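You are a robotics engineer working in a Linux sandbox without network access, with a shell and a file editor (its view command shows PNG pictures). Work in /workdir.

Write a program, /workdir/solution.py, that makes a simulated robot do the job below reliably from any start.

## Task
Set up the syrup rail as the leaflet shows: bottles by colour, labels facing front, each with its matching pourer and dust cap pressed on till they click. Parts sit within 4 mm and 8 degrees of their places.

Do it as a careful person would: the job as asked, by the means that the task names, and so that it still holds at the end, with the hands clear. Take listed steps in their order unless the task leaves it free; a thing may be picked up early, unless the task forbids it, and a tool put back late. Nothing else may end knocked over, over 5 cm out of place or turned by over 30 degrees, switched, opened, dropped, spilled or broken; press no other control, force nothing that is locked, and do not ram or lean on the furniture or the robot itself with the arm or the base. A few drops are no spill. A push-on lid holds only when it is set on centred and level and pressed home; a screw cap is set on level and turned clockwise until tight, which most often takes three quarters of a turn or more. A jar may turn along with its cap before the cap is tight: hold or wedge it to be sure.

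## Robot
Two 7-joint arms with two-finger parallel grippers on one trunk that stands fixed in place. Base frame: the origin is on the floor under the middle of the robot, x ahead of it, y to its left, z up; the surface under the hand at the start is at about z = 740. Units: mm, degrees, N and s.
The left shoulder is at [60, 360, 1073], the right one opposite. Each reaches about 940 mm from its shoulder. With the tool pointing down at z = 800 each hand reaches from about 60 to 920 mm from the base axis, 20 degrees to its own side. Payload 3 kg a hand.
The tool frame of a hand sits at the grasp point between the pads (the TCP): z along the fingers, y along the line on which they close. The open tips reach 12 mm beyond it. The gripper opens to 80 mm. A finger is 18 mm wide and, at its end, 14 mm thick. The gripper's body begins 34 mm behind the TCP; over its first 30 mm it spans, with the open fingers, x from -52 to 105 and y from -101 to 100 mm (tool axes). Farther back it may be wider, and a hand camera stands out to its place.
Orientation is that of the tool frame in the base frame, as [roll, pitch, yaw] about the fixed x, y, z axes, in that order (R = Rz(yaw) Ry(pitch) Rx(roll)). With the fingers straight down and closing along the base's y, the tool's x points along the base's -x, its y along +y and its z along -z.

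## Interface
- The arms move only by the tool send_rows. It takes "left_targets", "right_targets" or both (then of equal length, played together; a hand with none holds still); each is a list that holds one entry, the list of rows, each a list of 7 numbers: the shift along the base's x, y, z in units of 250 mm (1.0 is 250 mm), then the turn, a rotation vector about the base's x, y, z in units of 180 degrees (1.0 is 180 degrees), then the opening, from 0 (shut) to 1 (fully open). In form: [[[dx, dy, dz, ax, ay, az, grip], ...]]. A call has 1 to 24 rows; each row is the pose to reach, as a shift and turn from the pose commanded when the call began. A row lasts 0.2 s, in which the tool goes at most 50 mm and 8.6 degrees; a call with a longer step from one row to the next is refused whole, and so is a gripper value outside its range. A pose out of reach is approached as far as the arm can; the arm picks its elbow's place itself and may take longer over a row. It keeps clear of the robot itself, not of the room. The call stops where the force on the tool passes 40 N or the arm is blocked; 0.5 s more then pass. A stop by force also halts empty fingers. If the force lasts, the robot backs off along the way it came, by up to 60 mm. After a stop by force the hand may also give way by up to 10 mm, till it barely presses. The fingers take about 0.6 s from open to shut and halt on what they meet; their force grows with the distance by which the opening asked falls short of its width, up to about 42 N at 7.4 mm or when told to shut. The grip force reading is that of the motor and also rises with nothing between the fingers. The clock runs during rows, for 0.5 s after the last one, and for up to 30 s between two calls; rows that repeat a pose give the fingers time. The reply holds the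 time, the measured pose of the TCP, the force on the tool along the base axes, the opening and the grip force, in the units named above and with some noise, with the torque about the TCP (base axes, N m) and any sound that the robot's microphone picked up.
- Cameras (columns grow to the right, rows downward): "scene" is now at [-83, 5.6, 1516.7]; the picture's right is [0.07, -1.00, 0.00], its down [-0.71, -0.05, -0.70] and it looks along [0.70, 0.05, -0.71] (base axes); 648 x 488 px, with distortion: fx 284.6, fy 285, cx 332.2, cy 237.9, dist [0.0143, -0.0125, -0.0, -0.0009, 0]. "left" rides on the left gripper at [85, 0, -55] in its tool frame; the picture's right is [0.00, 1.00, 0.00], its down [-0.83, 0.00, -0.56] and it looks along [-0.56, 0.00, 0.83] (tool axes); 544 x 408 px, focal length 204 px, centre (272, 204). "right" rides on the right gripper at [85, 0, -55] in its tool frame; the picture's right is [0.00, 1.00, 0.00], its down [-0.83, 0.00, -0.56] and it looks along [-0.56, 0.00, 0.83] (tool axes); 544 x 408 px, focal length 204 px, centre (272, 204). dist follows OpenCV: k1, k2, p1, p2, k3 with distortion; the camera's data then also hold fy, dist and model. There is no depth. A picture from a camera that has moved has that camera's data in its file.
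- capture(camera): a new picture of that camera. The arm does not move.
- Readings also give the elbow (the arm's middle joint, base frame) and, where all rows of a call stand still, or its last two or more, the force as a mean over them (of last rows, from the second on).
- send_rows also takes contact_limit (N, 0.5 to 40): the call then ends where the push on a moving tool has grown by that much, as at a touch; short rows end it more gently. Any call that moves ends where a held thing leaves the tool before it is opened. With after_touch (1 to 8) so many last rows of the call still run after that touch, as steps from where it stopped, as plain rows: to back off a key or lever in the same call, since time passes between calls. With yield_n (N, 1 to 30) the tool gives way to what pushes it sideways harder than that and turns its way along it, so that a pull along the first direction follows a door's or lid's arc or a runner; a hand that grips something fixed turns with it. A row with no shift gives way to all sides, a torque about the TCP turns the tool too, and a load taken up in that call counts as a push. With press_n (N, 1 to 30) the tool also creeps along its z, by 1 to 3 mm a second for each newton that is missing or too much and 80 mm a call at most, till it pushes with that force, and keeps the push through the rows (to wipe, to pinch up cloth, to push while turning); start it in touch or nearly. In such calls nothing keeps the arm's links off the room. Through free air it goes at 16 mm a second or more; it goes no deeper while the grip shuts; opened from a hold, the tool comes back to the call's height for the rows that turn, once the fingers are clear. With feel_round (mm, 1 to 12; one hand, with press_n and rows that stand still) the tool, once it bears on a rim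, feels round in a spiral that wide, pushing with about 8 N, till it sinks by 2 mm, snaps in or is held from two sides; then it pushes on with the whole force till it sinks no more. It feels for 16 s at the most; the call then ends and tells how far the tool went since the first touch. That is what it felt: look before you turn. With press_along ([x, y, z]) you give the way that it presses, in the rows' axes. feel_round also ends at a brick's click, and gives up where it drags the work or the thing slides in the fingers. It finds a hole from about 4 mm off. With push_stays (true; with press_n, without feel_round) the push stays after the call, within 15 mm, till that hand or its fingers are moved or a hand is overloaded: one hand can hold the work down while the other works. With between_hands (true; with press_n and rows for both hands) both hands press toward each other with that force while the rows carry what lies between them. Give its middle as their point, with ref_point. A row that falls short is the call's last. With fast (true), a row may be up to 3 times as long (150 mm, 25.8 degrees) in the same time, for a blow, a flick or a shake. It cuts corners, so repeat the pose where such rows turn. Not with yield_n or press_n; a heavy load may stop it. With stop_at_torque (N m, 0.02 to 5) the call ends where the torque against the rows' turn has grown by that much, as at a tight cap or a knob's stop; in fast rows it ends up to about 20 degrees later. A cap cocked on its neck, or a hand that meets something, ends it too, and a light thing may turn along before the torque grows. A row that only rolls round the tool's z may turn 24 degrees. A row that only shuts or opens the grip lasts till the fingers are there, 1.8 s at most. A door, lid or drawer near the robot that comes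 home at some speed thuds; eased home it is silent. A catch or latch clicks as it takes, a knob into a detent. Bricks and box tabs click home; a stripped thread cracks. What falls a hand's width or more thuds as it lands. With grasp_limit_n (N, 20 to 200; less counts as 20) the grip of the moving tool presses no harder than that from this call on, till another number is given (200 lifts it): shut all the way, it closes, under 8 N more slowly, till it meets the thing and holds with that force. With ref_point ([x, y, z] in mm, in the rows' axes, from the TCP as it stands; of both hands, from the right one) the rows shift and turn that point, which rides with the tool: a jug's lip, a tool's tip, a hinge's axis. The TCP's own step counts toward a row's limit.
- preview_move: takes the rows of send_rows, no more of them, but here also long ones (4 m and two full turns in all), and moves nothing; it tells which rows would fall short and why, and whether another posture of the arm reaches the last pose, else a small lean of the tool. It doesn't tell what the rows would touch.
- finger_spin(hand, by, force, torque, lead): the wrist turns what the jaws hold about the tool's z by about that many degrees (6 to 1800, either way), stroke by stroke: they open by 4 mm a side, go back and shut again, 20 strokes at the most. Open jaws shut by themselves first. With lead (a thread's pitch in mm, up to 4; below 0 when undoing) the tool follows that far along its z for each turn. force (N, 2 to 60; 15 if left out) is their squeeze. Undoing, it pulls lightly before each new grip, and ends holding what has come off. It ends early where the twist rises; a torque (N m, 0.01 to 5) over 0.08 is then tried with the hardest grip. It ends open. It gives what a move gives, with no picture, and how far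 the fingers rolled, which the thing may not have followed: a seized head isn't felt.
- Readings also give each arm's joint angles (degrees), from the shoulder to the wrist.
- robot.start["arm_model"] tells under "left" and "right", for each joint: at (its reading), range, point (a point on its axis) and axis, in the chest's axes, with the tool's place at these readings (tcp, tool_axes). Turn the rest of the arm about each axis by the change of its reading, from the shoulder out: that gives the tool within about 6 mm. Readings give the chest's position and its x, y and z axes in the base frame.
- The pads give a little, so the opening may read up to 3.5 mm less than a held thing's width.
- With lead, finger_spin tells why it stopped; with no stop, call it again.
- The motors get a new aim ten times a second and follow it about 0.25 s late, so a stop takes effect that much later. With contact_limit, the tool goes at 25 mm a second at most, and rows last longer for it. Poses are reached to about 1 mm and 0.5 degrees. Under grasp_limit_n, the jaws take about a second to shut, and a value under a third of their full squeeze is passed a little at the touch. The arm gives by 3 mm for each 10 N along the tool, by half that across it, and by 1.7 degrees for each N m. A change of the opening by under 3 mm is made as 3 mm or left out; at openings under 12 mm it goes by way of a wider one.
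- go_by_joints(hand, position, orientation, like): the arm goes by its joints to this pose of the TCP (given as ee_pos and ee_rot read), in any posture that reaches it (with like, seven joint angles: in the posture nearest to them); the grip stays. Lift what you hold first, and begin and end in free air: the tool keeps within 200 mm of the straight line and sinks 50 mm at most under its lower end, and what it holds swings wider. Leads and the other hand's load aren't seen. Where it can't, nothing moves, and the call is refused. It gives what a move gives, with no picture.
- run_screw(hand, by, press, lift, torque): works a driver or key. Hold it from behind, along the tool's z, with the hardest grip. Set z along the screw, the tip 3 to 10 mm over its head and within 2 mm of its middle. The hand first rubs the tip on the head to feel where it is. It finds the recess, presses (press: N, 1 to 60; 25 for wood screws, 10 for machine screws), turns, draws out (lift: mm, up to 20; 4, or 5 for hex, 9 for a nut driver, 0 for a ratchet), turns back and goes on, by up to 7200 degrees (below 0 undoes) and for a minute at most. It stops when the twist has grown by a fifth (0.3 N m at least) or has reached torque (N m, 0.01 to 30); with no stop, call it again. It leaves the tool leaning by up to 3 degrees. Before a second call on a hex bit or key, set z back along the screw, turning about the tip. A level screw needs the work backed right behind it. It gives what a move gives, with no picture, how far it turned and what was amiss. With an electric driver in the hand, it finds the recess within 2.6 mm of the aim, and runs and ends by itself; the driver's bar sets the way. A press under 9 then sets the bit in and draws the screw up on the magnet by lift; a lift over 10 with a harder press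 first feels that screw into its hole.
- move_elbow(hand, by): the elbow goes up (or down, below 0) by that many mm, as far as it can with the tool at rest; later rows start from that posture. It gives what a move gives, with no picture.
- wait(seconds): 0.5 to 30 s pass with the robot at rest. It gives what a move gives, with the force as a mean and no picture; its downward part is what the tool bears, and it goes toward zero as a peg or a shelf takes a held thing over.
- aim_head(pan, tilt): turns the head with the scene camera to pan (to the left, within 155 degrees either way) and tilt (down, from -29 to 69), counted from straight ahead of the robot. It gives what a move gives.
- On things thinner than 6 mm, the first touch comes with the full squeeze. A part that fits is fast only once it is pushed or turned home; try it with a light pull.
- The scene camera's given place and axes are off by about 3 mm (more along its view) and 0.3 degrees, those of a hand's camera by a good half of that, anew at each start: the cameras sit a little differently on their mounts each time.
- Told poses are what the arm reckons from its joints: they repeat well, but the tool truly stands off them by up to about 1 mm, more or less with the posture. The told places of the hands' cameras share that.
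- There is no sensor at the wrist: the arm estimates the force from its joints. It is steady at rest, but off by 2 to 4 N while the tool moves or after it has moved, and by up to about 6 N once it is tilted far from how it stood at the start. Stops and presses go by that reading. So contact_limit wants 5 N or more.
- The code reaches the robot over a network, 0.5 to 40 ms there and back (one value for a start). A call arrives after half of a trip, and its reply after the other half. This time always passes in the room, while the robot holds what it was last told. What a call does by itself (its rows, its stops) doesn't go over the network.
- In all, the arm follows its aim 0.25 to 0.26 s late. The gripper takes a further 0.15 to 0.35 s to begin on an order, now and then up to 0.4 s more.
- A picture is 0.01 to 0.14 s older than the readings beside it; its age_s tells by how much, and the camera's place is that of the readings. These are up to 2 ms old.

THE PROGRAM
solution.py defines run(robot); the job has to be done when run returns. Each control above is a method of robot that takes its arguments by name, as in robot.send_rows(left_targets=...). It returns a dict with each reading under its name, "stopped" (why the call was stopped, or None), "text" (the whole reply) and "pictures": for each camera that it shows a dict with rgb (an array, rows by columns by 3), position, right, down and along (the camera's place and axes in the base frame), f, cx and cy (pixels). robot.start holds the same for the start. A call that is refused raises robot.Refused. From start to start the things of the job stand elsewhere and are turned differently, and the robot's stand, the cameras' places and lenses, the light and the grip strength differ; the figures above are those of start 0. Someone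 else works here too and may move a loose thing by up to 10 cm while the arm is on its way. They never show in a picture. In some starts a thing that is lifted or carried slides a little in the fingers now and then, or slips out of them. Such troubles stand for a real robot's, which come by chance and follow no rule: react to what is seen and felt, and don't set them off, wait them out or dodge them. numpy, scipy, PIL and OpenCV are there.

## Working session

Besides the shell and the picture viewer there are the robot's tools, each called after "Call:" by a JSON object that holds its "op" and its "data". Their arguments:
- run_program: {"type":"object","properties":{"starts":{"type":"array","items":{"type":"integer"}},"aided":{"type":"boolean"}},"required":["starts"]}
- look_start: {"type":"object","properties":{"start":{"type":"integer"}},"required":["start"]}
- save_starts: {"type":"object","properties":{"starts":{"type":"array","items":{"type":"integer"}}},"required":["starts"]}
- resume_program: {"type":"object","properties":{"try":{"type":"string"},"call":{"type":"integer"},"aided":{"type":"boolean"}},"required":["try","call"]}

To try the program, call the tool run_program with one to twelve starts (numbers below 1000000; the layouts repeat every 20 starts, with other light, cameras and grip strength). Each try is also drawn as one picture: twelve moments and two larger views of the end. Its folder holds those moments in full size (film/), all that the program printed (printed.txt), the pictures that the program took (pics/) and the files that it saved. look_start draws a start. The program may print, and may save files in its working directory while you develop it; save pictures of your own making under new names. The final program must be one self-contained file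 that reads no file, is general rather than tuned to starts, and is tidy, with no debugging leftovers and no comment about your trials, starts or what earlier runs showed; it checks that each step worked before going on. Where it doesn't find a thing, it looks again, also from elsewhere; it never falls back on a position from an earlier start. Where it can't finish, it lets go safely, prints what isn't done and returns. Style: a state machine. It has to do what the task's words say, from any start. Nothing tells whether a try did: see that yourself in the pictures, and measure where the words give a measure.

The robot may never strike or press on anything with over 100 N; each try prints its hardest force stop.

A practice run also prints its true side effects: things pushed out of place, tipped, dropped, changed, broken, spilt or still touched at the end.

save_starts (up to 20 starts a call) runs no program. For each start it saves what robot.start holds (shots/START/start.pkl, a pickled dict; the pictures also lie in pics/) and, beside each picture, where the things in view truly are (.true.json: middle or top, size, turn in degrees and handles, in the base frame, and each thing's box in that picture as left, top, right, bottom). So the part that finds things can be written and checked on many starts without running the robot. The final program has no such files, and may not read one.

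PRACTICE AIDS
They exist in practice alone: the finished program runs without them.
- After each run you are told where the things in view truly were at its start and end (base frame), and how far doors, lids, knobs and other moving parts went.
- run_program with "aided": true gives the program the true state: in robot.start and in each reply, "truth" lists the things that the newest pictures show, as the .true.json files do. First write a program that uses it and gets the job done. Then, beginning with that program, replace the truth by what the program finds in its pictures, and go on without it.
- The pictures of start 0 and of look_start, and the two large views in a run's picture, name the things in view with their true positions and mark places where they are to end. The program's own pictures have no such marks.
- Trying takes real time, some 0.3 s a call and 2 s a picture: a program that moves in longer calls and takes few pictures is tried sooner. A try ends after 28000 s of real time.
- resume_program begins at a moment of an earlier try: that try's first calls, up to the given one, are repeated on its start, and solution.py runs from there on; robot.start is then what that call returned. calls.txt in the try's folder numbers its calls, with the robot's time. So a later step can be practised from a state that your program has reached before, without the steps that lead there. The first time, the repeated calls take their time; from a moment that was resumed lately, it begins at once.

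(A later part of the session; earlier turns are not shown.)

```bash
cd /workdir; ls -la . src dev runs; cat src/a_world.py
```

```text
.:
total 44
drwxr-xr-x  9 agent agent 4096 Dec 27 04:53 .
drwxr-xr-x 22 root  root  4096 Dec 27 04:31 ..
drwxr-xr-x  2 agent agent 4096 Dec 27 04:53 dev
drwxr-xr-x  2 agent agent 4096 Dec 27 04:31 pics
drwxr-xr-x  8 agent agent 4096 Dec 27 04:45 runs
drwxr-xr-x 22 agent agent 4096 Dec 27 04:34 shots
-rw-r--r--  1 agent agent 5890 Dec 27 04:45 solution.py
drwxr-xr-x  2 agent agent 4096 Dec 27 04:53 src
drwxr-xr-x  3 agent agent 4096 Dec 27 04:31 start0
drwxr-xr-x  2 agent agent 4096 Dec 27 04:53 v

dev:
total 40
drwxr-xr-x 2 agent agent 4096 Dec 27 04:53 .
drwxr-xr-x 9 agent agent 4096 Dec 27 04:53 ..
-rw-r--r-- 1 agent agent 2604 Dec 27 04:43 base.py
-rw-r--r-- 1 agent agent 1215 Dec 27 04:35 e1.py
-rw-r--r-- 1 agent agent 3893 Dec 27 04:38 e2.py
-rw-r--r-- 1 agent agent  981 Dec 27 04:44 e3.py
-rw-r--r-- 1 agent agent 3286 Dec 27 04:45 e4.py
-rw-r--r-- 1 agent agent  494 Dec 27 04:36 mont.py
-rw-r--r-- 1 agent agent 2643 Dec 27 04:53 simplan.py
-rw-r--r-- 1 agent agent 1331 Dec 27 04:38 tools.py

runs:
total 32
drwxr-xr-x 8 agent agent 4096 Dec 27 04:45 .
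drwxr-xr-x 9 agent agent 4096 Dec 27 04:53 ..
drwxr-xr-x 4 agent agent 4096 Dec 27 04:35 002_start0
drwxr-xr-x 4 agent agent 4096 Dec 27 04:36 003_start0
drwxr-xr-x 4 agent agent 4096 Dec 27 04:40 004_start0
drwxr-xr-x 4 agent agent 4096 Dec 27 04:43 005_start0
drwxr-xr-x 4 agent agent 4096 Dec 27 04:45 006_start0
drwxr-xr-x 4 agent agent 4096 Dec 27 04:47 007_start0

src:
total 40
drwxr-xr-x 2 agent agent  4096 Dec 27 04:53 .
drwxr-xr-x 9 agent agent  4096 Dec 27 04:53 ..
-rw-r--r-- 1 agent agent  6937 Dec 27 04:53 a_world.py
-rw-r--r-- 1 agent agent 10406 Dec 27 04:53 b_arm.py
-rw-r--r-- 1 agent agent 10999 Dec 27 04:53 c_plan.py
"""Sets up the syrup rail: bottles, then pourers, then dust caps, as the leaflet shows.

Lengths are in mm and angles in degrees, in the base frame. A tool pose is
[x, y, z, azimuth, tilt]: the fingers always close along a level line, the hand camera
looks toward the azimuth, and the fingers lean that way by the tilt.
"""
import enum
import itertools
import math
from dataclasses import dataclass

import cv2
import numpy as np
from scipy import ndimage
from scipy.spatial.transform import Rotation

# --------------------------------------------------------------------------------------
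# The things on the table
# --------------------------------------------------------------------------------------

TABLE_Z = 740.0
UP = np.array([0.0, 0.0, 1.0])
COLOURS = ("red", "green", "yellow", "blue", "purple")
KINDS = ("bottle", "pourer", "cap")  # in the order of the leaflet's steps

RAIL_SIZE = (360.0, 76.0, 44.0)
RAIL_FLOOR = 6.0
POCKET_RADIUS = 28.0
POCKETS = (-140.0, -70.0, 0.0, 70.0, 140.0)
TRAY_SIZE = (260.0, 110.0, 24.0)
TRAY_SLOTS = (-104.0, -52.0, 0.0, 52.0, 104.0)
LEAFLET_WIDTH, LEAFLET_LEAN, LEAFLET_FOOT, LEAFLET_TOP = 420.0, 150.0, 5.0, 266.0


@dataclass(frozen=True)
class Shape:
    """A turned part. Heights count from the face that it rests on."""
    outline: tuple      # (height, radius) from bottom to top
    grip_height: float  # where the TCP goes on its axis
    width: float        # what the fingers close on
    opening: float      # finger gap on the way to it
    entry: float        # how far above its seat it first meets what it goes into


SHAPES = {
    "bottle": Shape(((0, 26), (114, 26), (142, 14), (168, 14)), 157, 27, 54, 38),
    "pourer": Shape(((-18.5, 8), (0, 8), (0, 14.5), (11, 14.5), (14, 4), (50, 4)), 17.5, 29, 44, 18.5),
    "cap": Shape(((0, 8), (22, 8), (26, 3)), 17.5, 16, 34, 17),
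}
SEAT_HEIGHT = {"pourer": 168.0, "cap": 33.0}  # above the base of the part below


def unit(vector):
    return vector / np.linalg.norm(vector, axis=-1, keepdims=True)


def wrap(angle):
    return (angle + 180.0) % 360.0 - 180.0


def heading(angle):
    """The level unit vector(s) that point toward an azimuth."""
    a = np.radians(angle)
    return np.stack([np.cos(a), np.sin(a), np.zeros_like(a)], -1)


def bearing(vector):
    return np.degrees(np.arctan2(vector[..., 1], vector[..., 0]))


def spin(angle):
    return np.stack([heading(angle), heading(angle + 90.0), UP], -1)


def tool_axes(azimuth, tilt):
    """Rotation matrices whose columns are the tool's x, y and z."""
    azimuth, tilt = np.broadcast_arrays(np.asarray(azimuth, float), np.radians(tilt))
    z = heading(azimuth) * np.sin(tilt)[..., None] - UP * np.cos(tilt)[..., None]
    y = heading(azimuth + 90.0)
    return np.stack([np.cross(y, z), y, z], -1)


def spread(start, end, step):
    return np.linspace(start, end, int(math.ceil(np.linalg.norm(np.subtract(end, start)) / step)) + 1)


def ring(height, radius, count):
    return heading(np.arange(count) * 360.0 / count) * radius + UP * height


def skin_of(outline):
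    """Points that cover a turned surface and its top."""
    line = np.array(outline + ((outline[-1][0], 0),), float)
    levels = np.vstack([spread(a, b, 8.0) for a, b in zip(line, line[1:])])
    return np.vstack([ring(h, r, max(6, int(r))) for h, r in np.unique(levels, axis=0)])


SKINS = {kind: skin_of(shape.outline) for kind, shape in SHAPES.items()}


@dataclass(eq=False)
class Part:
    """A bottle, pourer or cap. The frame's z is its axis, and x is where a label faces."""
    kind: str
    colour: str
    base: np.ndarray = None
    frame: np.ndarray = None
    label_known: bool = False
    done: bool = False
    tries: int = 0

    def __str__(self):
        return f"{self.colour} {self.kind}"

    @property
    def shape(self):
        return SHAPES[self.kind]

    @property
    def axis(self):
        return self.frame[:, 2]

    @property
    def upright(self):
        return self.axis[2] > math.cos(math.radians(25))

    @property
    def facing(self):
        return float(bearing(self.frame[:, 0]))

    def at(self, height):
        return self.base + height * self.axis

    def moved(self, base, frame):
        return Part(self.kind, self.colour, np.array(base, float), frame, self.label_known)

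    def skin(self):
        return SKINS[self.kind] @ self.frame.T + self.base


@dataclass(eq=False)
class Block:
    """The rail or the tray: a box on the table. The rail's tags are on its -y side."""
    size: tuple
    place: np.ndarray  # x, y, yaw

    def points(self, local):
        return np.asarray(local, float) @ spin(self.place[2]).T + [*self.place[:2], TABLE_Z]

    def local(self, points):
        return (points - np.array([*self.place[:2], TABLE_Z])) @ spin(self.place[2])

    def corners(self):
        x, y, z = self.size
        return self.points(list(itertools.product((-x / 2, x / 2), (-y / 2, y / 2), (0, z))))

    def skin(self):
        x, y, z = self.size
        grid = np.array(list(itertools.product(
            spread(-x / 2, x / 2, 10), spread(-y / 2, y / 2, 10), spread(0, z, 12))))
        outside = (abs(grid[:, 0]) == x / 2) | (abs(grid[:, 1]) == y / 2) | (grid[:, 2] == z)
        return self.points(grid[outside])


class Leaflet(Block):
    """A sheet that leans back toward its +x; its place is the middle of the lower edge."""

    def __init__(self, place):
        super().__init__((LEAFLET_LEAN, LEAFLET_WIDTH, LEAFLET_TOP), place)

    def corners(self):
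        return self.points([(x, side * LEAFLET_WIDTH / 2, z) for side in (-1, 1)
                            for x, z in ((0, LEAFLET_FOOT), (LEAFLET_LEAN, LEAFLET_TOP))])

    def skin(self):
        a, b, c, _ = self.corners()
        return (spread(a, b, 14)[:, None] + spread(0 * a, c - a, 14)).reshape(-1, 3)


class World:
    """What is known about the table."""

    def __init__(self):
        self.parts = {(kind, colour): Part(kind, colour) for kind in KINDS for colour in COLOURS}
        self.rail = self.tray = self.leaflet = None
        self.pockets = {}     # colour: place along the rail
        self.tray_holes = []  # in the tray's axes

    def things(self):
        blocks = [block for block in (self.rail, self.tray, self.leaflet) if block]
        return blocks + [part for part in self.parts.values() if part.base is not None]

    @property
    def front(self):
        return self.rail.place[2] - 90.0

    def below(self, part):
        """What a part is set into or onto."""
        if part.kind == "bottle":
            return self.rail
        return self.parts[KINDS[KINDS.index(part.kind) - 1], part.colour]

    def seat(self, part):
        """The part as it is to end up."""
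        if part.kind == "bottle":
            base = self.rail.points((self.pockets[part.colour], 0, RAIL_FLOOR))
        else:
            base = self.below(part).at(SEAT_HEIGHT[part.kind])
        return part.moved(base, spin(self.front))
```

```bash
cd /workdir; cat src/b_arm.py
```

```text
# --------------------------------------------------------------------------------------
# The arms
# --------------------------------------------------------------------------------------

FULL_GAP = 80.0
CAMERA_PLACE = np.array([85.0, 0.0, -55.0])
# Boxes in the tool's axes, mirrored in y: x from, x to, y from, y to, z from, z to.
HAND_BOXES = np.array([
    (-20, 20, -102, 102, -42, -34), (-26, 26, -103, 103, -60, -42), (-32, 32, -105, 105, -125, -60),
    (-55, -31, -17, 17, -83, -42), (31, 76, -8, 8, -100, -66), (75, 112, -17, 17, -84, -45),
    (-46, 46, -46, 46, -260, -100), (-45, 45, -93, 93, -162, -110)], float)
# The same for a finger, with y counted from the face of its pad.
FINGER_BOXES = np.array([
    (-9, 9, 0, 14, -9, 12), (-10, 10, 8, 26, -20, -9), (-11, 11, 7, 26, -34, -20)], float)
WRIST_RADIUS, WRIST_HALF_LENGTH, FOREARM_RADIUS = 62.0, 60.0, 88.0


class Hitch(Exception):
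    """A step did not go as it should."""


def gripper_boxes(gap):
    return np.vstack([FINGER_BOXES + np.array([0, 0, 1, 1, 0, 0]) * gap / 2, HAND_BOXES])


def box_corners(boxes):
    return np.array([list(itertools.product(b[:2], b[2:4], b[4:])) for b in boxes])


def segment_distance(points, a, b):
    share = np.clip((points - a) @ (b - a) / ((b - a) @ (b - a)), 0, 1)
    return np.linalg.norm(points - a - share[:, None] * (b - a), axis=1)


def line_of_poses(start, end, step, turn_step):
    """Evenly spaced poses after start, up to end."""
    change = np.subtract(end, start)
    count = max(1, math.ceil(max(np.linalg.norm(change[:3]) / step, np.hypot(*change[3:]) / turn_step)))
    return np.linspace(start, end, count + 1)[1:]


def path_of_poses(corners, step, turn_step):
    return np.vstack([line_of_poses(a, b, step, turn_step) for a, b in zip(corners, corners[1:])])


def raised(pose, by):
    return pose + np.array([0, 0, by, 0, 0])


class Kinematics:
    """Joint angles for tool poses, from the arm's own model, with the elbow kept high."""

    PREFERENCE = np.array([0.0, 0.0, 30.0, 0.0, 3.0, 0.0, 0.0])
    STRAIGHT_ELBOW = 40.0

    def __init__(self, model, chest_place, chest_axes, tool):
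        self.at = np.array(model["at"])
        self.range = np.array(model["range"])
        self.range[3, 0] = self.STRAIGHT_ELBOW
        self.points = np.array(model["point"]) @ chest_axes + chest_place
        self.axes = unit(np.array(model["axis"]) @ chest_axes)
        self.tcp = np.array(model["tcp"]) @ chest_axes + chest_place
        self.tool = tool
        self.shoulder = self.points[1]
        self.sense = -np.sign(self.axes[0, 2])  # the two arms are mirror images

    def forward(self, angles):
        """TCPs, tool axes, and each joint's point and axis, for many postures."""
        turn = np.tile(np.eye(3), (len(angles), 1, 1))
        shift = np.zeros((len(angles), 3))
        points, axes = [], []
        for joint, change in enumerate((angles - self.at).T):
            axis, point = turn @ self.axes[joint], turn @ self.points[joint] + shift
            step = Rotation.from_rotvec(axis * change[:, None], degrees=True).as_matrix()
            turn, shift = step @ turn, np.einsum("nij,nj->ni", step, shift - point) + point
            points.append(point)
            axes.append(axis)
        return turn @ self.tcp + shift, turn @ self.tool, np.stack(points, 1), np.stack(axes, 1)

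    def twist(self, poses):
        """Roughly the last joint's angle."""
        return self.sense * (poses[..., 3] - bearing(poses[..., :3] - self.shoulder))

    def within_twist(self, poses):
        """The same poses, with each azimuth counted the way round that the wrist can turn."""
        poses, middle = np.array(poses, float), self.range[6].mean()
        twist = self.twist(poses)
        poses[..., 3] += self.sense * (wrap(twist - middle) + middle - twist)
        return poses

    def solve(self, poses):
        """For each pose: the room left to the joints' ends (below 0: out of reach), joint points and axes."""
        goal_axes = tool_axes(poses[:, 3], poses[:, 4])
        rest = np.tile([0.0, 25.0, 0.0, 105.0, 0.0, 45.0, 0.0], (len(poses), 1))
        rest[:, 0] = -self.sense * bearing(poses[:, :3] - self.shoulder)
        rest[:, 6] = self.twist(poses)
        angles = rest.copy()
        for _ in range(30):
            tcp, tool, points, axes = self.forward(angles)
            turn = Rotation.from_matrix(goal_axes @ tool.transpose(0, 2, 1)).as_rotvec()
            error = np.hstack([poses[:, :3] - tcp, 200.0 * turn])
            slope = np.concatenate([np.cross(axes, tcp[:, None] - points), 200.0 * axes], 2)
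            pull = np.einsum("njk,nk->nj", slope, error) + self.PREFERENCE * np.radians(rest - angles)
            damping = np.diag(self.PREFERENCE + 60.0)
            step = np.linalg.solve(slope @ slope.transpose(0, 2, 1) + damping, pull[..., None])[..., 0]
            angles += np.degrees(step / np.maximum(1.0, abs(step).max(1, keepdims=True) / 0.35))
            angles[:, 3] = np.maximum(angles[:, 3], self.STRAIGHT_ELBOW - 5.0)
        room = np.minimum(angles - self.range[:, 0], self.range[:, 1] - angles)
        room -= [8.0, 8.0, 8.0, 0.0, 8.0, 8.0, 8.0]
        return np.where(np.linalg.norm(error, axis=1) < 2.0, room.min(1), -1.0), points, axes


class Arm:
    """One arm: its readings, the pose that it was last told, and what it holds."""

    ROWS_PER_CALL = 24

    def __init__(self, robot, side):
        self.robot, self.side = robot, side
        self.held = self.held_base = self.held_frame = None
        self.read(robot.start)
        self.kinematics = Kinematics(robot.start["arm_model"][side], np.array(robot.start["chest position"]),
                                     np.array(robot.start["chest axes"]), self.axes)
        self.grip = 1.0
        self.aim_place, self.aim_axes = self.place, self.axes
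        self.camera_shift = np.zeros(3)
        outward = self.kinematics.sense
        self.park_pose = np.array([400.0, outward * 560.0, 1160.0, 0.0, 0.0])

    def read(self, reply):
        self.place = np.array(reply[f"{self.side}_ee_pos"])
        self.axes = Rotation.from_euler("xyz", reply[f"{self.side}_ee_rot"], degrees=True).as_matrix()
        self.force = np.array(reply[f"{self.side}_ft_force"])
        self.angles = np.array(reply[f"{self.side}_joint angles"])
        self.gap = reply[f"{self.side}_finger_gap"]
        self.heard = " ".join(line for line in reply["text"].splitlines() if line.startswith("heard"))
        if self.held:
            self.held.base = self.place + self.axes @ self.held_base
            self.held.frame = self.axes @ self.held_frame

    @property
    def pose(self):
        azimuth = bearing(self.axes[:, 1]) - 90.0
        tilt = math.degrees(math.atan2(self.axes[:, 2] @ heading(azimuth), -self.axes[2, 2]))
        pose = np.array([*self.place, azimuth, tilt])
        off = self.angles[6] - self.kinematics.twist(pose)
        pose[3] += self.kinematics.sense * (off - wrap(off))
        return pose

    def hold(self, part):
        """Notes how a part lies in the hand; from now on it rides with the tool."""
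        self.held = part
        self.held_base = self.axes.T @ (part.base - self.place)
        self.held_frame = self.axes.T @ part.frame

    def pose_to_bring(self, base, azimuth):
        """The tool pose at which the held part stands upright on a given point."""
        tilt = math.degrees(math.atan2(-self.held_frame[0, 2], -self.held_frame[2, 2]))
        return np.array([*(base - tool_axes(azimuth, tilt) @ self.held_base), azimuth, tilt])

    def rows(self, poses):
        turns = Rotation.from_matrix(tool_axes(poses[:, 3], poses[:, 4]) @ self.aim_axes.T)
        shifts = (poses[:, :3] - self.aim_place) / 250.0
        grips = np.full((len(poses), 1), self.grip)
        return np.hstack([shifts, turns.as_rotvec() / math.pi, grips]).tolist()

    def send(self, rows, **options):
        reply = self.robot.send_rows(**{f"{self.side}_targets": [rows]}, **options)
        self.read(reply)
        return reply

    def follow(self, corners, step=35.0, turn_step=7.0, **options):
        """Moves in straight lines through poses. Returns why it was stopped, or None."""
        poses = path_of_poses([self.pose, *corners], step, turn_step)
        poses = np.vstack([poses, poses[-1]])
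        for first in range(0, len(poses), self.ROWS_PER_CALL):
            part = poses[first:first + self.ROWS_PER_CALL]
            stopped = self.send(self.rows(part), **options)["stopped"]
            self.aim_place, self.aim_axes = part[-1, :3], tool_axes(*part[-1, 3:])
            off_turn = Rotation.from_matrix(self.axes @ self.aim_axes.T).magnitude()
            if stopped or np.linalg.norm(self.place - self.aim_place) > 2.0 or off_turn > math.radians(1.0):
                self.aim_place, self.aim_axes = self.place, self.axes
            else:
                self.aim_place = self.aim_place + 0.25 * (self.place - self.aim_place)
            if stopped:
                return stopped
        return None

    def move(self, *corners, **options):
        """Moves through free air and makes sure of arriving."""
        for _ in range(3):
            stopped = self.follow(corners, **options)
            if stopped:
                raise Hitch(f"the {self.side} arm was stopped: {stopped}")
            off = self.pose - corners[-1]
            if np.linalg.norm(off[:3]) < 2.0 and np.hypot(wrap(off[3]), off[4]) < 1.0:
                return
            corners = corners[-1:]
        raise Hitch(f"the {self.side} arm fell short")

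    def lower(self, pose, step=2.0, limit=5.5):
        """Goes gently to a pose. Returns whether it touched something on the way."""
        return self.follow([pose], step=step, contact_limit=limit) is not None

    def set_gap(self, gap):
        self.grip = min(1.0, gap / FULL_GAP)
        self.send([[0.0] * 6 + [self.grip]] * 3)

    def press(self, force):
        """Pushes straight down. Returns whether something clicked."""
        self.send([[0.0] * 6 + [self.grip]] * 8, press_n=force, press_along=[0.0, 0.0, -1.0])
        return "snap" in self.heard or "click" in self.heard

    def can_follow(self, corners):
        poses = path_of_poses([self.pose, *corners], 150.0, 40.0)
        reply = self.robot.preview_move(**{f"{self.side}_targets": [self.rows(poses[:self.ROWS_PER_CALL])]})
        return "fall short" not in reply["text"]
```

```bash
cd /workdir; cat src/c_plan.py; cat dev/simplan.py; cat dev/tools.py; cat dev/mont.py
```

```text
# --------------------------------------------------------------------------------------
# Planning: where the hand fits, which grasp serves both ends of a transfer, which way to go
# --------------------------------------------------------------------------------------

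GRASP_SPINS = np.arange(0.0, 360.0, 15.0)
GRASP_TILTS = np.array([0.0, -15.0, -25.0, -35.0, -45.0, 15.0, 25.0, 35.0])
LYING_TILTS = np.array([-55.0, -65.0, -75.0, -90.0, 50.0, 60.0])
LIFT = {"bottle": 55.0, "pourer": 45.0, "cap": 45.0}
LEAST_CLEARANCE, TRAVEL_CLEARANCE = 1.5, 22.0
RELAY_COST = 70.0


class Obstacles:
    """The things on the table as points, to be held against the hand, the arm and the load."""

    def __init__(self, things):
        self.points = np.vstack([thing.skin() for thing in things])
        self.low = np.concatenate([np.full(len(thing.skin()), isinstance(thing, Block)
                                           and not isinstance(thing, Leaflet)) for thing in things])

    def distances(self, pose, gap, joints, joint_axes):
        """How far each point is from the hand and the arm, and the hand from the table."""
        axes, boxes = tool_axes(pose[3], pose[4]), gripper_boxes(gap)
        local = (self.points - pose[:3]) @ axes
        local[:, 1] = abs(local[:, 1])
        near = (abs(local[:, 0] - 30) < 125) & (local[:, 1] < 145) & (local[:, 2] < 55)
        outside = np.maximum(boxes[:, 0::2] - local[near, None], local[near, None] - boxes[:, 1::2])
        distance = np.full(len(local), 40.0)
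        distance[near] = outside.max(2).min(1)
        elbow, wrist, across = joints[3], joints[5], joint_axes[5] * WRIST_HALF_LENGTH
        forearm_end = wrist + 100.0 * unit(elbow - wrist)
        high = self.points[:, 2] > min(wrist[2], elbow[2]) - 170.0
        links = np.minimum(segment_distance(self.points[high], wrist - across, wrist + across) - WRIST_RADIUS,
                           segment_distance(self.points[high], forearm_end, elbow) - FOREARM_RADIUS)
        distance[high] = np.minimum(distance[high], links)
        lowest = min((box_corners(boxes) @ axes[2]).min() + pose[2], wrist[2] - abs(across[2]) - WRIST_RADIUS)
        return distance, lowest - TABLE_Z

    def load_clearance(self, part):
        offset = self.points - part.base
        height = offset @ part.axis
        radius = np.linalg.norm(offset - height[:, None] * part.axis, axis=1)
        heights, radii = np.array(part.shape.outline).T
        beyond = np.maximum(heights[0] - height, height - heights[-1])
        ends = part.base[2] + heights[[0, -1]] * part.axis[2] - radii.max() * np.hypot(*part.axis[:2])
        return min(np.maximum(radius - radii.max(), beyond).min(), ends.min() - TABLE_Z)

    def sight_clearance(self, eye, target):
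        return segment_distance(self.points[~self.low], eye, target + 25.0 * unit(eye - target)).min()


@dataclass
class Transfer:
    arm: Arm
    pick: np.ndarray   # the tool pose at which the part is grasped
    goal: Part         # the part as it is to be set down
    azimuth: float     # of the tool as it sets the part down
    final: bool        # whether that is its seat, or a stop on the way
    cost: float


class Planner:
    def __init__(self, world, arms):
        self.world, self.arms = world, arms

    def obstacles(self, *but):
        return Obstacles([thing for thing in self.world.things() if thing not in but])

    def pose_costs(self, arm, poses, gap, lift, obstacles, target):
        """How awkward each pose is; infinite where the hand can't get there from above."""
        poses = arm.kinematics.within_twist(poses)
        room, joints, joint_axes = arm.kinematics.solve(np.vstack([poses, raised(poses, lift)]))
        room = room.reshape(2, -1).min(0)
        costs = np.full(len(poses), np.inf)
        for i in np.flatnonzero(room > 0):
            pose = poses[i]
            distance, over_table = obstacles.distances(pose, gap, joints[i], joint_axes[i])
            if min(distance.min(), over_table) < LEAST_CLEARANCE:
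                continue
            eye = pose[:3] + tool_axes(pose[3], pose[4]) @ CAMERA_PLACE + UP * lift / 2
            costs[i] = (0.4 * abs(pose[4]) + 0.5 * max(pose[4], 0.0) + 0.6 * max(0.0, 25.0 - room[i])
                        + 2.5 * max(0.0, 14.0 - distance[~obstacles.low].min())
                        + 0.5 * max(0.0, 16.0 - obstacles.sight_clearance(eye, target))
                        + 0.02 * abs(arm.kinematics.twist(pose)))
        return costs, poses

    def standing_grasps(self, arm, part, tilts, obstacles):
        """Costs and poses of the grasps of an upright part, by tilt and by spin from its x."""
        point = part.at(part.shape.grip_height)
        if np.linalg.norm(point - arm.kinematics.shoulder) > 1000.0:
            return np.full((len(tilts), len(GRASP_SPINS)), np.inf), None
        poses = [(*point, part.facing + turn, tilt) for tilt in tilts for turn in GRASP_SPINS]
        costs, poses = self.pose_costs(arm, poses, part.shape.opening, LIFT[part.kind], obstacles, point)
        return costs.reshape(len(tilts), -1), poses.reshape(len(tilts), -1, 5)

    def stops(self, part):
        """Places where a part can be set down on the way, to be taken anew."""
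        world = self.world
        others = [p for p in world.parts.values() if p is not part and p.base is not None]
        if part.kind == "pourer":
            holes = world.tray.points(world.tray_holes)
            return [hole for hole in holes if all(np.linalg.norm(p.base - hole) > 25 for p in others)]
        taken = np.vstack([thing.skin() for thing in world.things() if thing is not part])[:, :2]
        spots = np.array(list(itertools.product(range(400, 780, 25), range(-250, 520, 25), [TABLE_Z])))
        free = np.array([np.linalg.norm(taken - spot[:2], axis=1).min() for spot in spots])
        way = segment_distance(spots, part.base, world.seat(part).base + UP)
        reach = np.array([np.linalg.norm(spots[:, :2] - arm.kinematics.shoulder[:2], axis=1) for arm in self.arms])
        reach = reach.min(0) if part.kind == "bottle" else reach.max(0)
        merit = 3.0 * np.minimum(free, 110.0) - 0.3 * way - abs(reach - 640.0)
        chosen = []
        for i in np.argsort(-merit):
            if free[i] > 60.0 and len(chosen) < 3 and all(np.linalg.norm(spots[i] - c) > 80 for c in chosen):
                chosen.append(spots[i])
        return chosen

    def transfers(self, part):
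        """Ways to move a part toward its seat, the best first."""
        obstacles, seat = self.obstacles(part), self.world.seat(part)
        at_seat = self.obstacles(part, *([] if part.kind == "bottle" else [self.world.below(part)]))
        keyed = part.kind == "bottle"
        picks = {arm: self.standing_grasps(arm, part, GRASP_TILTS, obstacles) for arm in self.arms}
        puts = {arm: self.standing_grasps(arm, seat, GRASP_TILTS, at_seat)[0] for arm in self.arms}
        found = []

        def consider(arm, costs, goal, final):
            """costs[tilt, spin at the pick, spin at the put]"""
            for tilt, layer in enumerate(costs):
                for first, second in zip(*np.unravel_index(np.argsort(layer, axis=None)[:3], layer.shape)):
                    if np.isfinite(layer[first, second]):
                        target = goal(first, second)
                        azimuth = seat.facing + GRASP_SPINS[second] if final else GRASP_SPINS[second]
                        found.append(Transfer(arm, picks[arm][1][tilt, first], target, azimuth, final,
                                              layer[first, second]))

        same_spin = np.where(np.eye(len(GRASP_SPINS)), 0.0, np.inf if keyed else 0.0)
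        for arm in self.arms:
            consider(arm, picks[arm][0][:, :, None] + puts[arm][:, None, :] + same_spin, lambda *_: seat, True)
        if min((transfer.cost for transfer in found), default=np.inf) > RELAY_COST:
            for base in self.stops(part):
                there = {arm: self.standing_grasps(arm, part.moved(base, np.eye(3)), GRASP_TILTS, obstacles)[0]
                         for arm in self.arms}
                # The cost of going on from the stop, for each way that the part may face there.
                onward = np.array([min((np.roll(there[arm], -turn, 1)[:, :, None] + puts[arm][:, None, :]
                                        + same_spin).min() for arm in self.arms) for turn in range(len(GRASP_SPINS))])
                index = np.arange(len(GRASP_SPINS))
                onward = onward[(index[None, :] - index[:, None]) % len(index)] + RELAY_COST / 2
                for arm in self.arms:
                    consider(arm, picks[arm][0][:, :, None] + there[arm][:, None, :] + onward,
                             lambda first, second: part.moved(base, spin(GRASP_SPINS[second] - GRASP_SPINS[first])),
                             False)
        return sorted(found, key=lambda transfer: transfer.cost)

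    def route(self, arm, start, goal, gap, load=None):
        """Corners of a way up, across and down that is clear and in reach, or None.

        load is the carried part with its base and frame in the tool's axes.
        """
        kinematics = arm.kinematics
        goal = kinematics.within_twist(goal)
        obstacles = self.obstacles(*([load[0]] if load else []))
        hub = (start + goal) / 2
        hub[:2] = kinematics.shoulder[:2] + 620.0 * unit(hub[:2] - kinematics.shoulder[:2])
        lowest = max(start[2], goal[2])
        for height, detour in itertools.product(np.arange(lowest, max(lowest, 1200.0) + 1, 20.0), (False, True)):
            corners = [start, hub, goal] if detour else [start, goal]
            corners = [np.array([*c[:2], height, *c[3:]]) for c in corners]
            poses = np.vstack([corners[0], path_of_poses(corners, 15.0, 6.0)])
            room, joints, joint_axes = kinematics.solve(poses)
            if room[1:].min() < -0.5:
                continue
            # Near its ends the way may come as close to things as the ends themselves do.
            swept = np.r_[0, np.cumsum(np.linalg.norm(np.diff(poses, axis=0) * [1, 1, 1, 2, 2], axis=1))]
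            needed = np.minimum(TRAVEL_CLEARANCE, 6.0 + 0.4 * np.minimum(swept, swept[-1] - swept))
            if all(self.clearance(obstacles, *place, gap, load) >= need
                   for *place, need in zip(poses, joints, joint_axes, needed)):
                corners = [start, *corners, goal]
                return [b for a, b in zip(corners, corners[1:]) if abs(b - a).max() > 0.5] or [goal]
        return None

    @staticmethod
    def clearance(obstacles, pose, joints, joint_axes, gap, load):
        distance, over_table = obstacles.distances(pose, gap, joints, joint_axes)
        least = min(distance.min(), over_table)
        if load:
            part, base, frame = load
            axes = tool_axes(pose[3], pose[4])
            least = min(least, obstacles.load_clearance(part.moved(pose[:3] + axes @ base, axes @ frame)))
        return least


import sys,pickle,glob,json,time
exec(open('src/a_world.py').read()+open('src/b_arm.py').read()+open('src/c_plan.py').read())
np.set_printoptions(precision=0,suppress=True)
NAMES={'red':'grenadine','green':'mint','yellow':'banana','blue':'curacao','purple':'violet'}
class FakeRobot: pass
def load(s):
    rb=FakeRobot(); rb.start=pickle.load(open(f'shots/{s}/start.pkl','rb'))
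    th={}
    for f in glob.glob(f'shots/{s}/pics/*.true.json'):
        for t in json.load(open(f))['things']: th[t['name']]=t
    w=World()
    r=th['syrup rail']; w.rail=Block(RAIL_SIZE,np.array([*r['centre'][:2],r['yaw']]))
    w.pockets=dict(zip(COLOURS,POCKETS))
    for c in COLOURS:
        t=th[f'small {NAMES[c]} bottle']; p=w.parts['bottle',c]; p.base=np.array([*t['centre'][:2],740.]); p.frame=spin(t['yaw']-90)
        for k,n in (('pourer','pourer'),('cap','dust cap')):
            t=th[f'{c} {n}']; p=w.parts[k,c]; p.base=np.array([*t['centre'][:2],764.]); p.frame=np.eye(3)
    m=np.mean([p.base for p in w.parts.values() if p.kind!='bottle'],0)
    w.tray=Block(TRAY_SIZE,np.array([*m[:2],t['yaw']+90]))
    w.tray_holes=w.tray.local(np.array([w.parts['pourer',c].base for c in COLOURS]))
    x=w.tray.corners()[:,0].max()+30
    w.leaflet=Leaflet(np.array([x,m[1]-100,0]))
    return rb,w
if __name__=='__main__':
  for s in map(int,sys.argv[1:]):
    rb,w=load(s); arms=[Arm(rb,'left'),Arm(rb,'right')]; pl=Planner(w,arms)
    t0=time.time(); out=[]
    for kind in KINDS:
        todo=[w.parts[kind,c] for c in COLOURS]
        while todo:
            todo.sort(key=lambda p:-min(np.linalg.norm(w.seat(p).base-a.kinematics.shoulder) for a in (arms[:1] if kind=='bottle' else arms[1:])))
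            for p in todo:
                tr=pl.transfers(p)
                ok=None
                for n,t in enumerate(tr[:12]):
                    A=tool_axes(*t.pick[3:]); lb=A.T@(p.base-t.pick[:3]); lf=A.T@p.frame
                    put=np.array([*(t.goal.base-tool_axes(t.azimuth,t.pick[4])@lb),t.azimuth,t.pick[4]])
                    rt=pl.route(t.arm,raised(t.pick,LIFT[kind]),raised(put,LIFT[kind]),p.shape.width,(p,lb,lf))
                    if rt: ok=t; break
                if ok: break
                out.append(f'[{p} none/{len(tr)}]')
            else: out.append('FAIL'); break
            out.append(f"{p.colour[:3]}:{t.arm.side[0]}{t.pick[4]:.0f}/c{t.cost:.0f}/h{max(c[2] for c in rt):.0f}{'' if t.final else '*RELAY'}{'' if not n else '#%d'%n}")
            p.base,p.frame=t.goal.base,t.goal.frame
            if t.final: todo.remove(p)
        out.append('\n    ')
    print(s,' '.join(out),'%.0fs'%(time.time()-t0),flush=True)
import numpy as np, cv2, json, pickle, glob
from PIL import Image
def loadpic(path):
    p=json.load(open(path.replace('.png','.json')))
    p={k:(np.array(v) if isinstance(v,list) else v) for k,v in p.items()}
    p['rgb']=np.array(Image.open(path).convert('RGB'))
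    return p
def proj(p,X):
    d=np.asarray(X,float)-p['position']
    z=d@p['along']; x=d@p['right']/z; y=d@p['down']/z
    if 'dist' in p:
        k1,k2,p1,p2,k3=p['dist']; r2=x*x+y*y; g=1+k1*r2+k2*r2*r2+k3*r2**3
        x,y=x*g+2*p1*x*y+p2*(r2+2*x*x), y*g+p1*(r2+2*y*y)+2*p2*x*y
    return np.stack([p['cx']+p['f']*x,p['cy']+p.get('fy',p['f'])*y],-1)
def plane(p,O,U,V,us,vs):
    X=np.asarray(O,float)+us[None,:,None]*np.asarray(U,float)+vs[:,None,None]*np.asarray(V,float)
    uv=proj(p,X).astype(np.float32)
    return cv2.remap(p['rgb'],uv[...,0],uv[...,1],cv2.INTER_CUBIC)
def grid(im,us,vs,step=10):
    im=im.copy()
    for k in np.arange(np.ceil(min(us)/step)*step,max(us),step):
        i=int(np.argmin(abs(us-k))); cv2.line(im,(i,0),(i,8),(255,0,0),1); cv2.putText(im,'%d'%k,(i-8,20),0,0.3,(255,0,0),1)
    for k in np.arange(np.ceil(min(vs)/step)*step,max(vs),step):
        i=int(np.argmin(abs(vs-k))); cv2.line(im,(0,i),(8,i),(255,0,0),1); cv2.putText(im,'%d'%k,(10,i+3),0,0.3,(255,0,0),1)
    return im
def save(n,im): Image.fromarray(im).save(n)
import sys
from PIL import Image
# usage: mont.py out cols scale rot files...
out,cols,sc,rot=sys.argv[1],int(sys.argv[2]),float(sys.argv[3]),int(sys.argv[4])
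ims=[Image.open(f).convert('RGB').rotate(rot) for f in sys.argv[5:]]
ims=[m.resize((int(m.width*sc),int(m.height*sc)),Image.LANCZOS) for m in ims]
w=max(m.width for m in ims);h=max(m.height for m in ims)
W=Image.new('RGB',(w*cols,h*((len(ims)+cols-1)//cols)))
for i,m in enumerate(ims): W.paste(m,((i%cols)*w,(i//cols)*h))
W.save(out)
```

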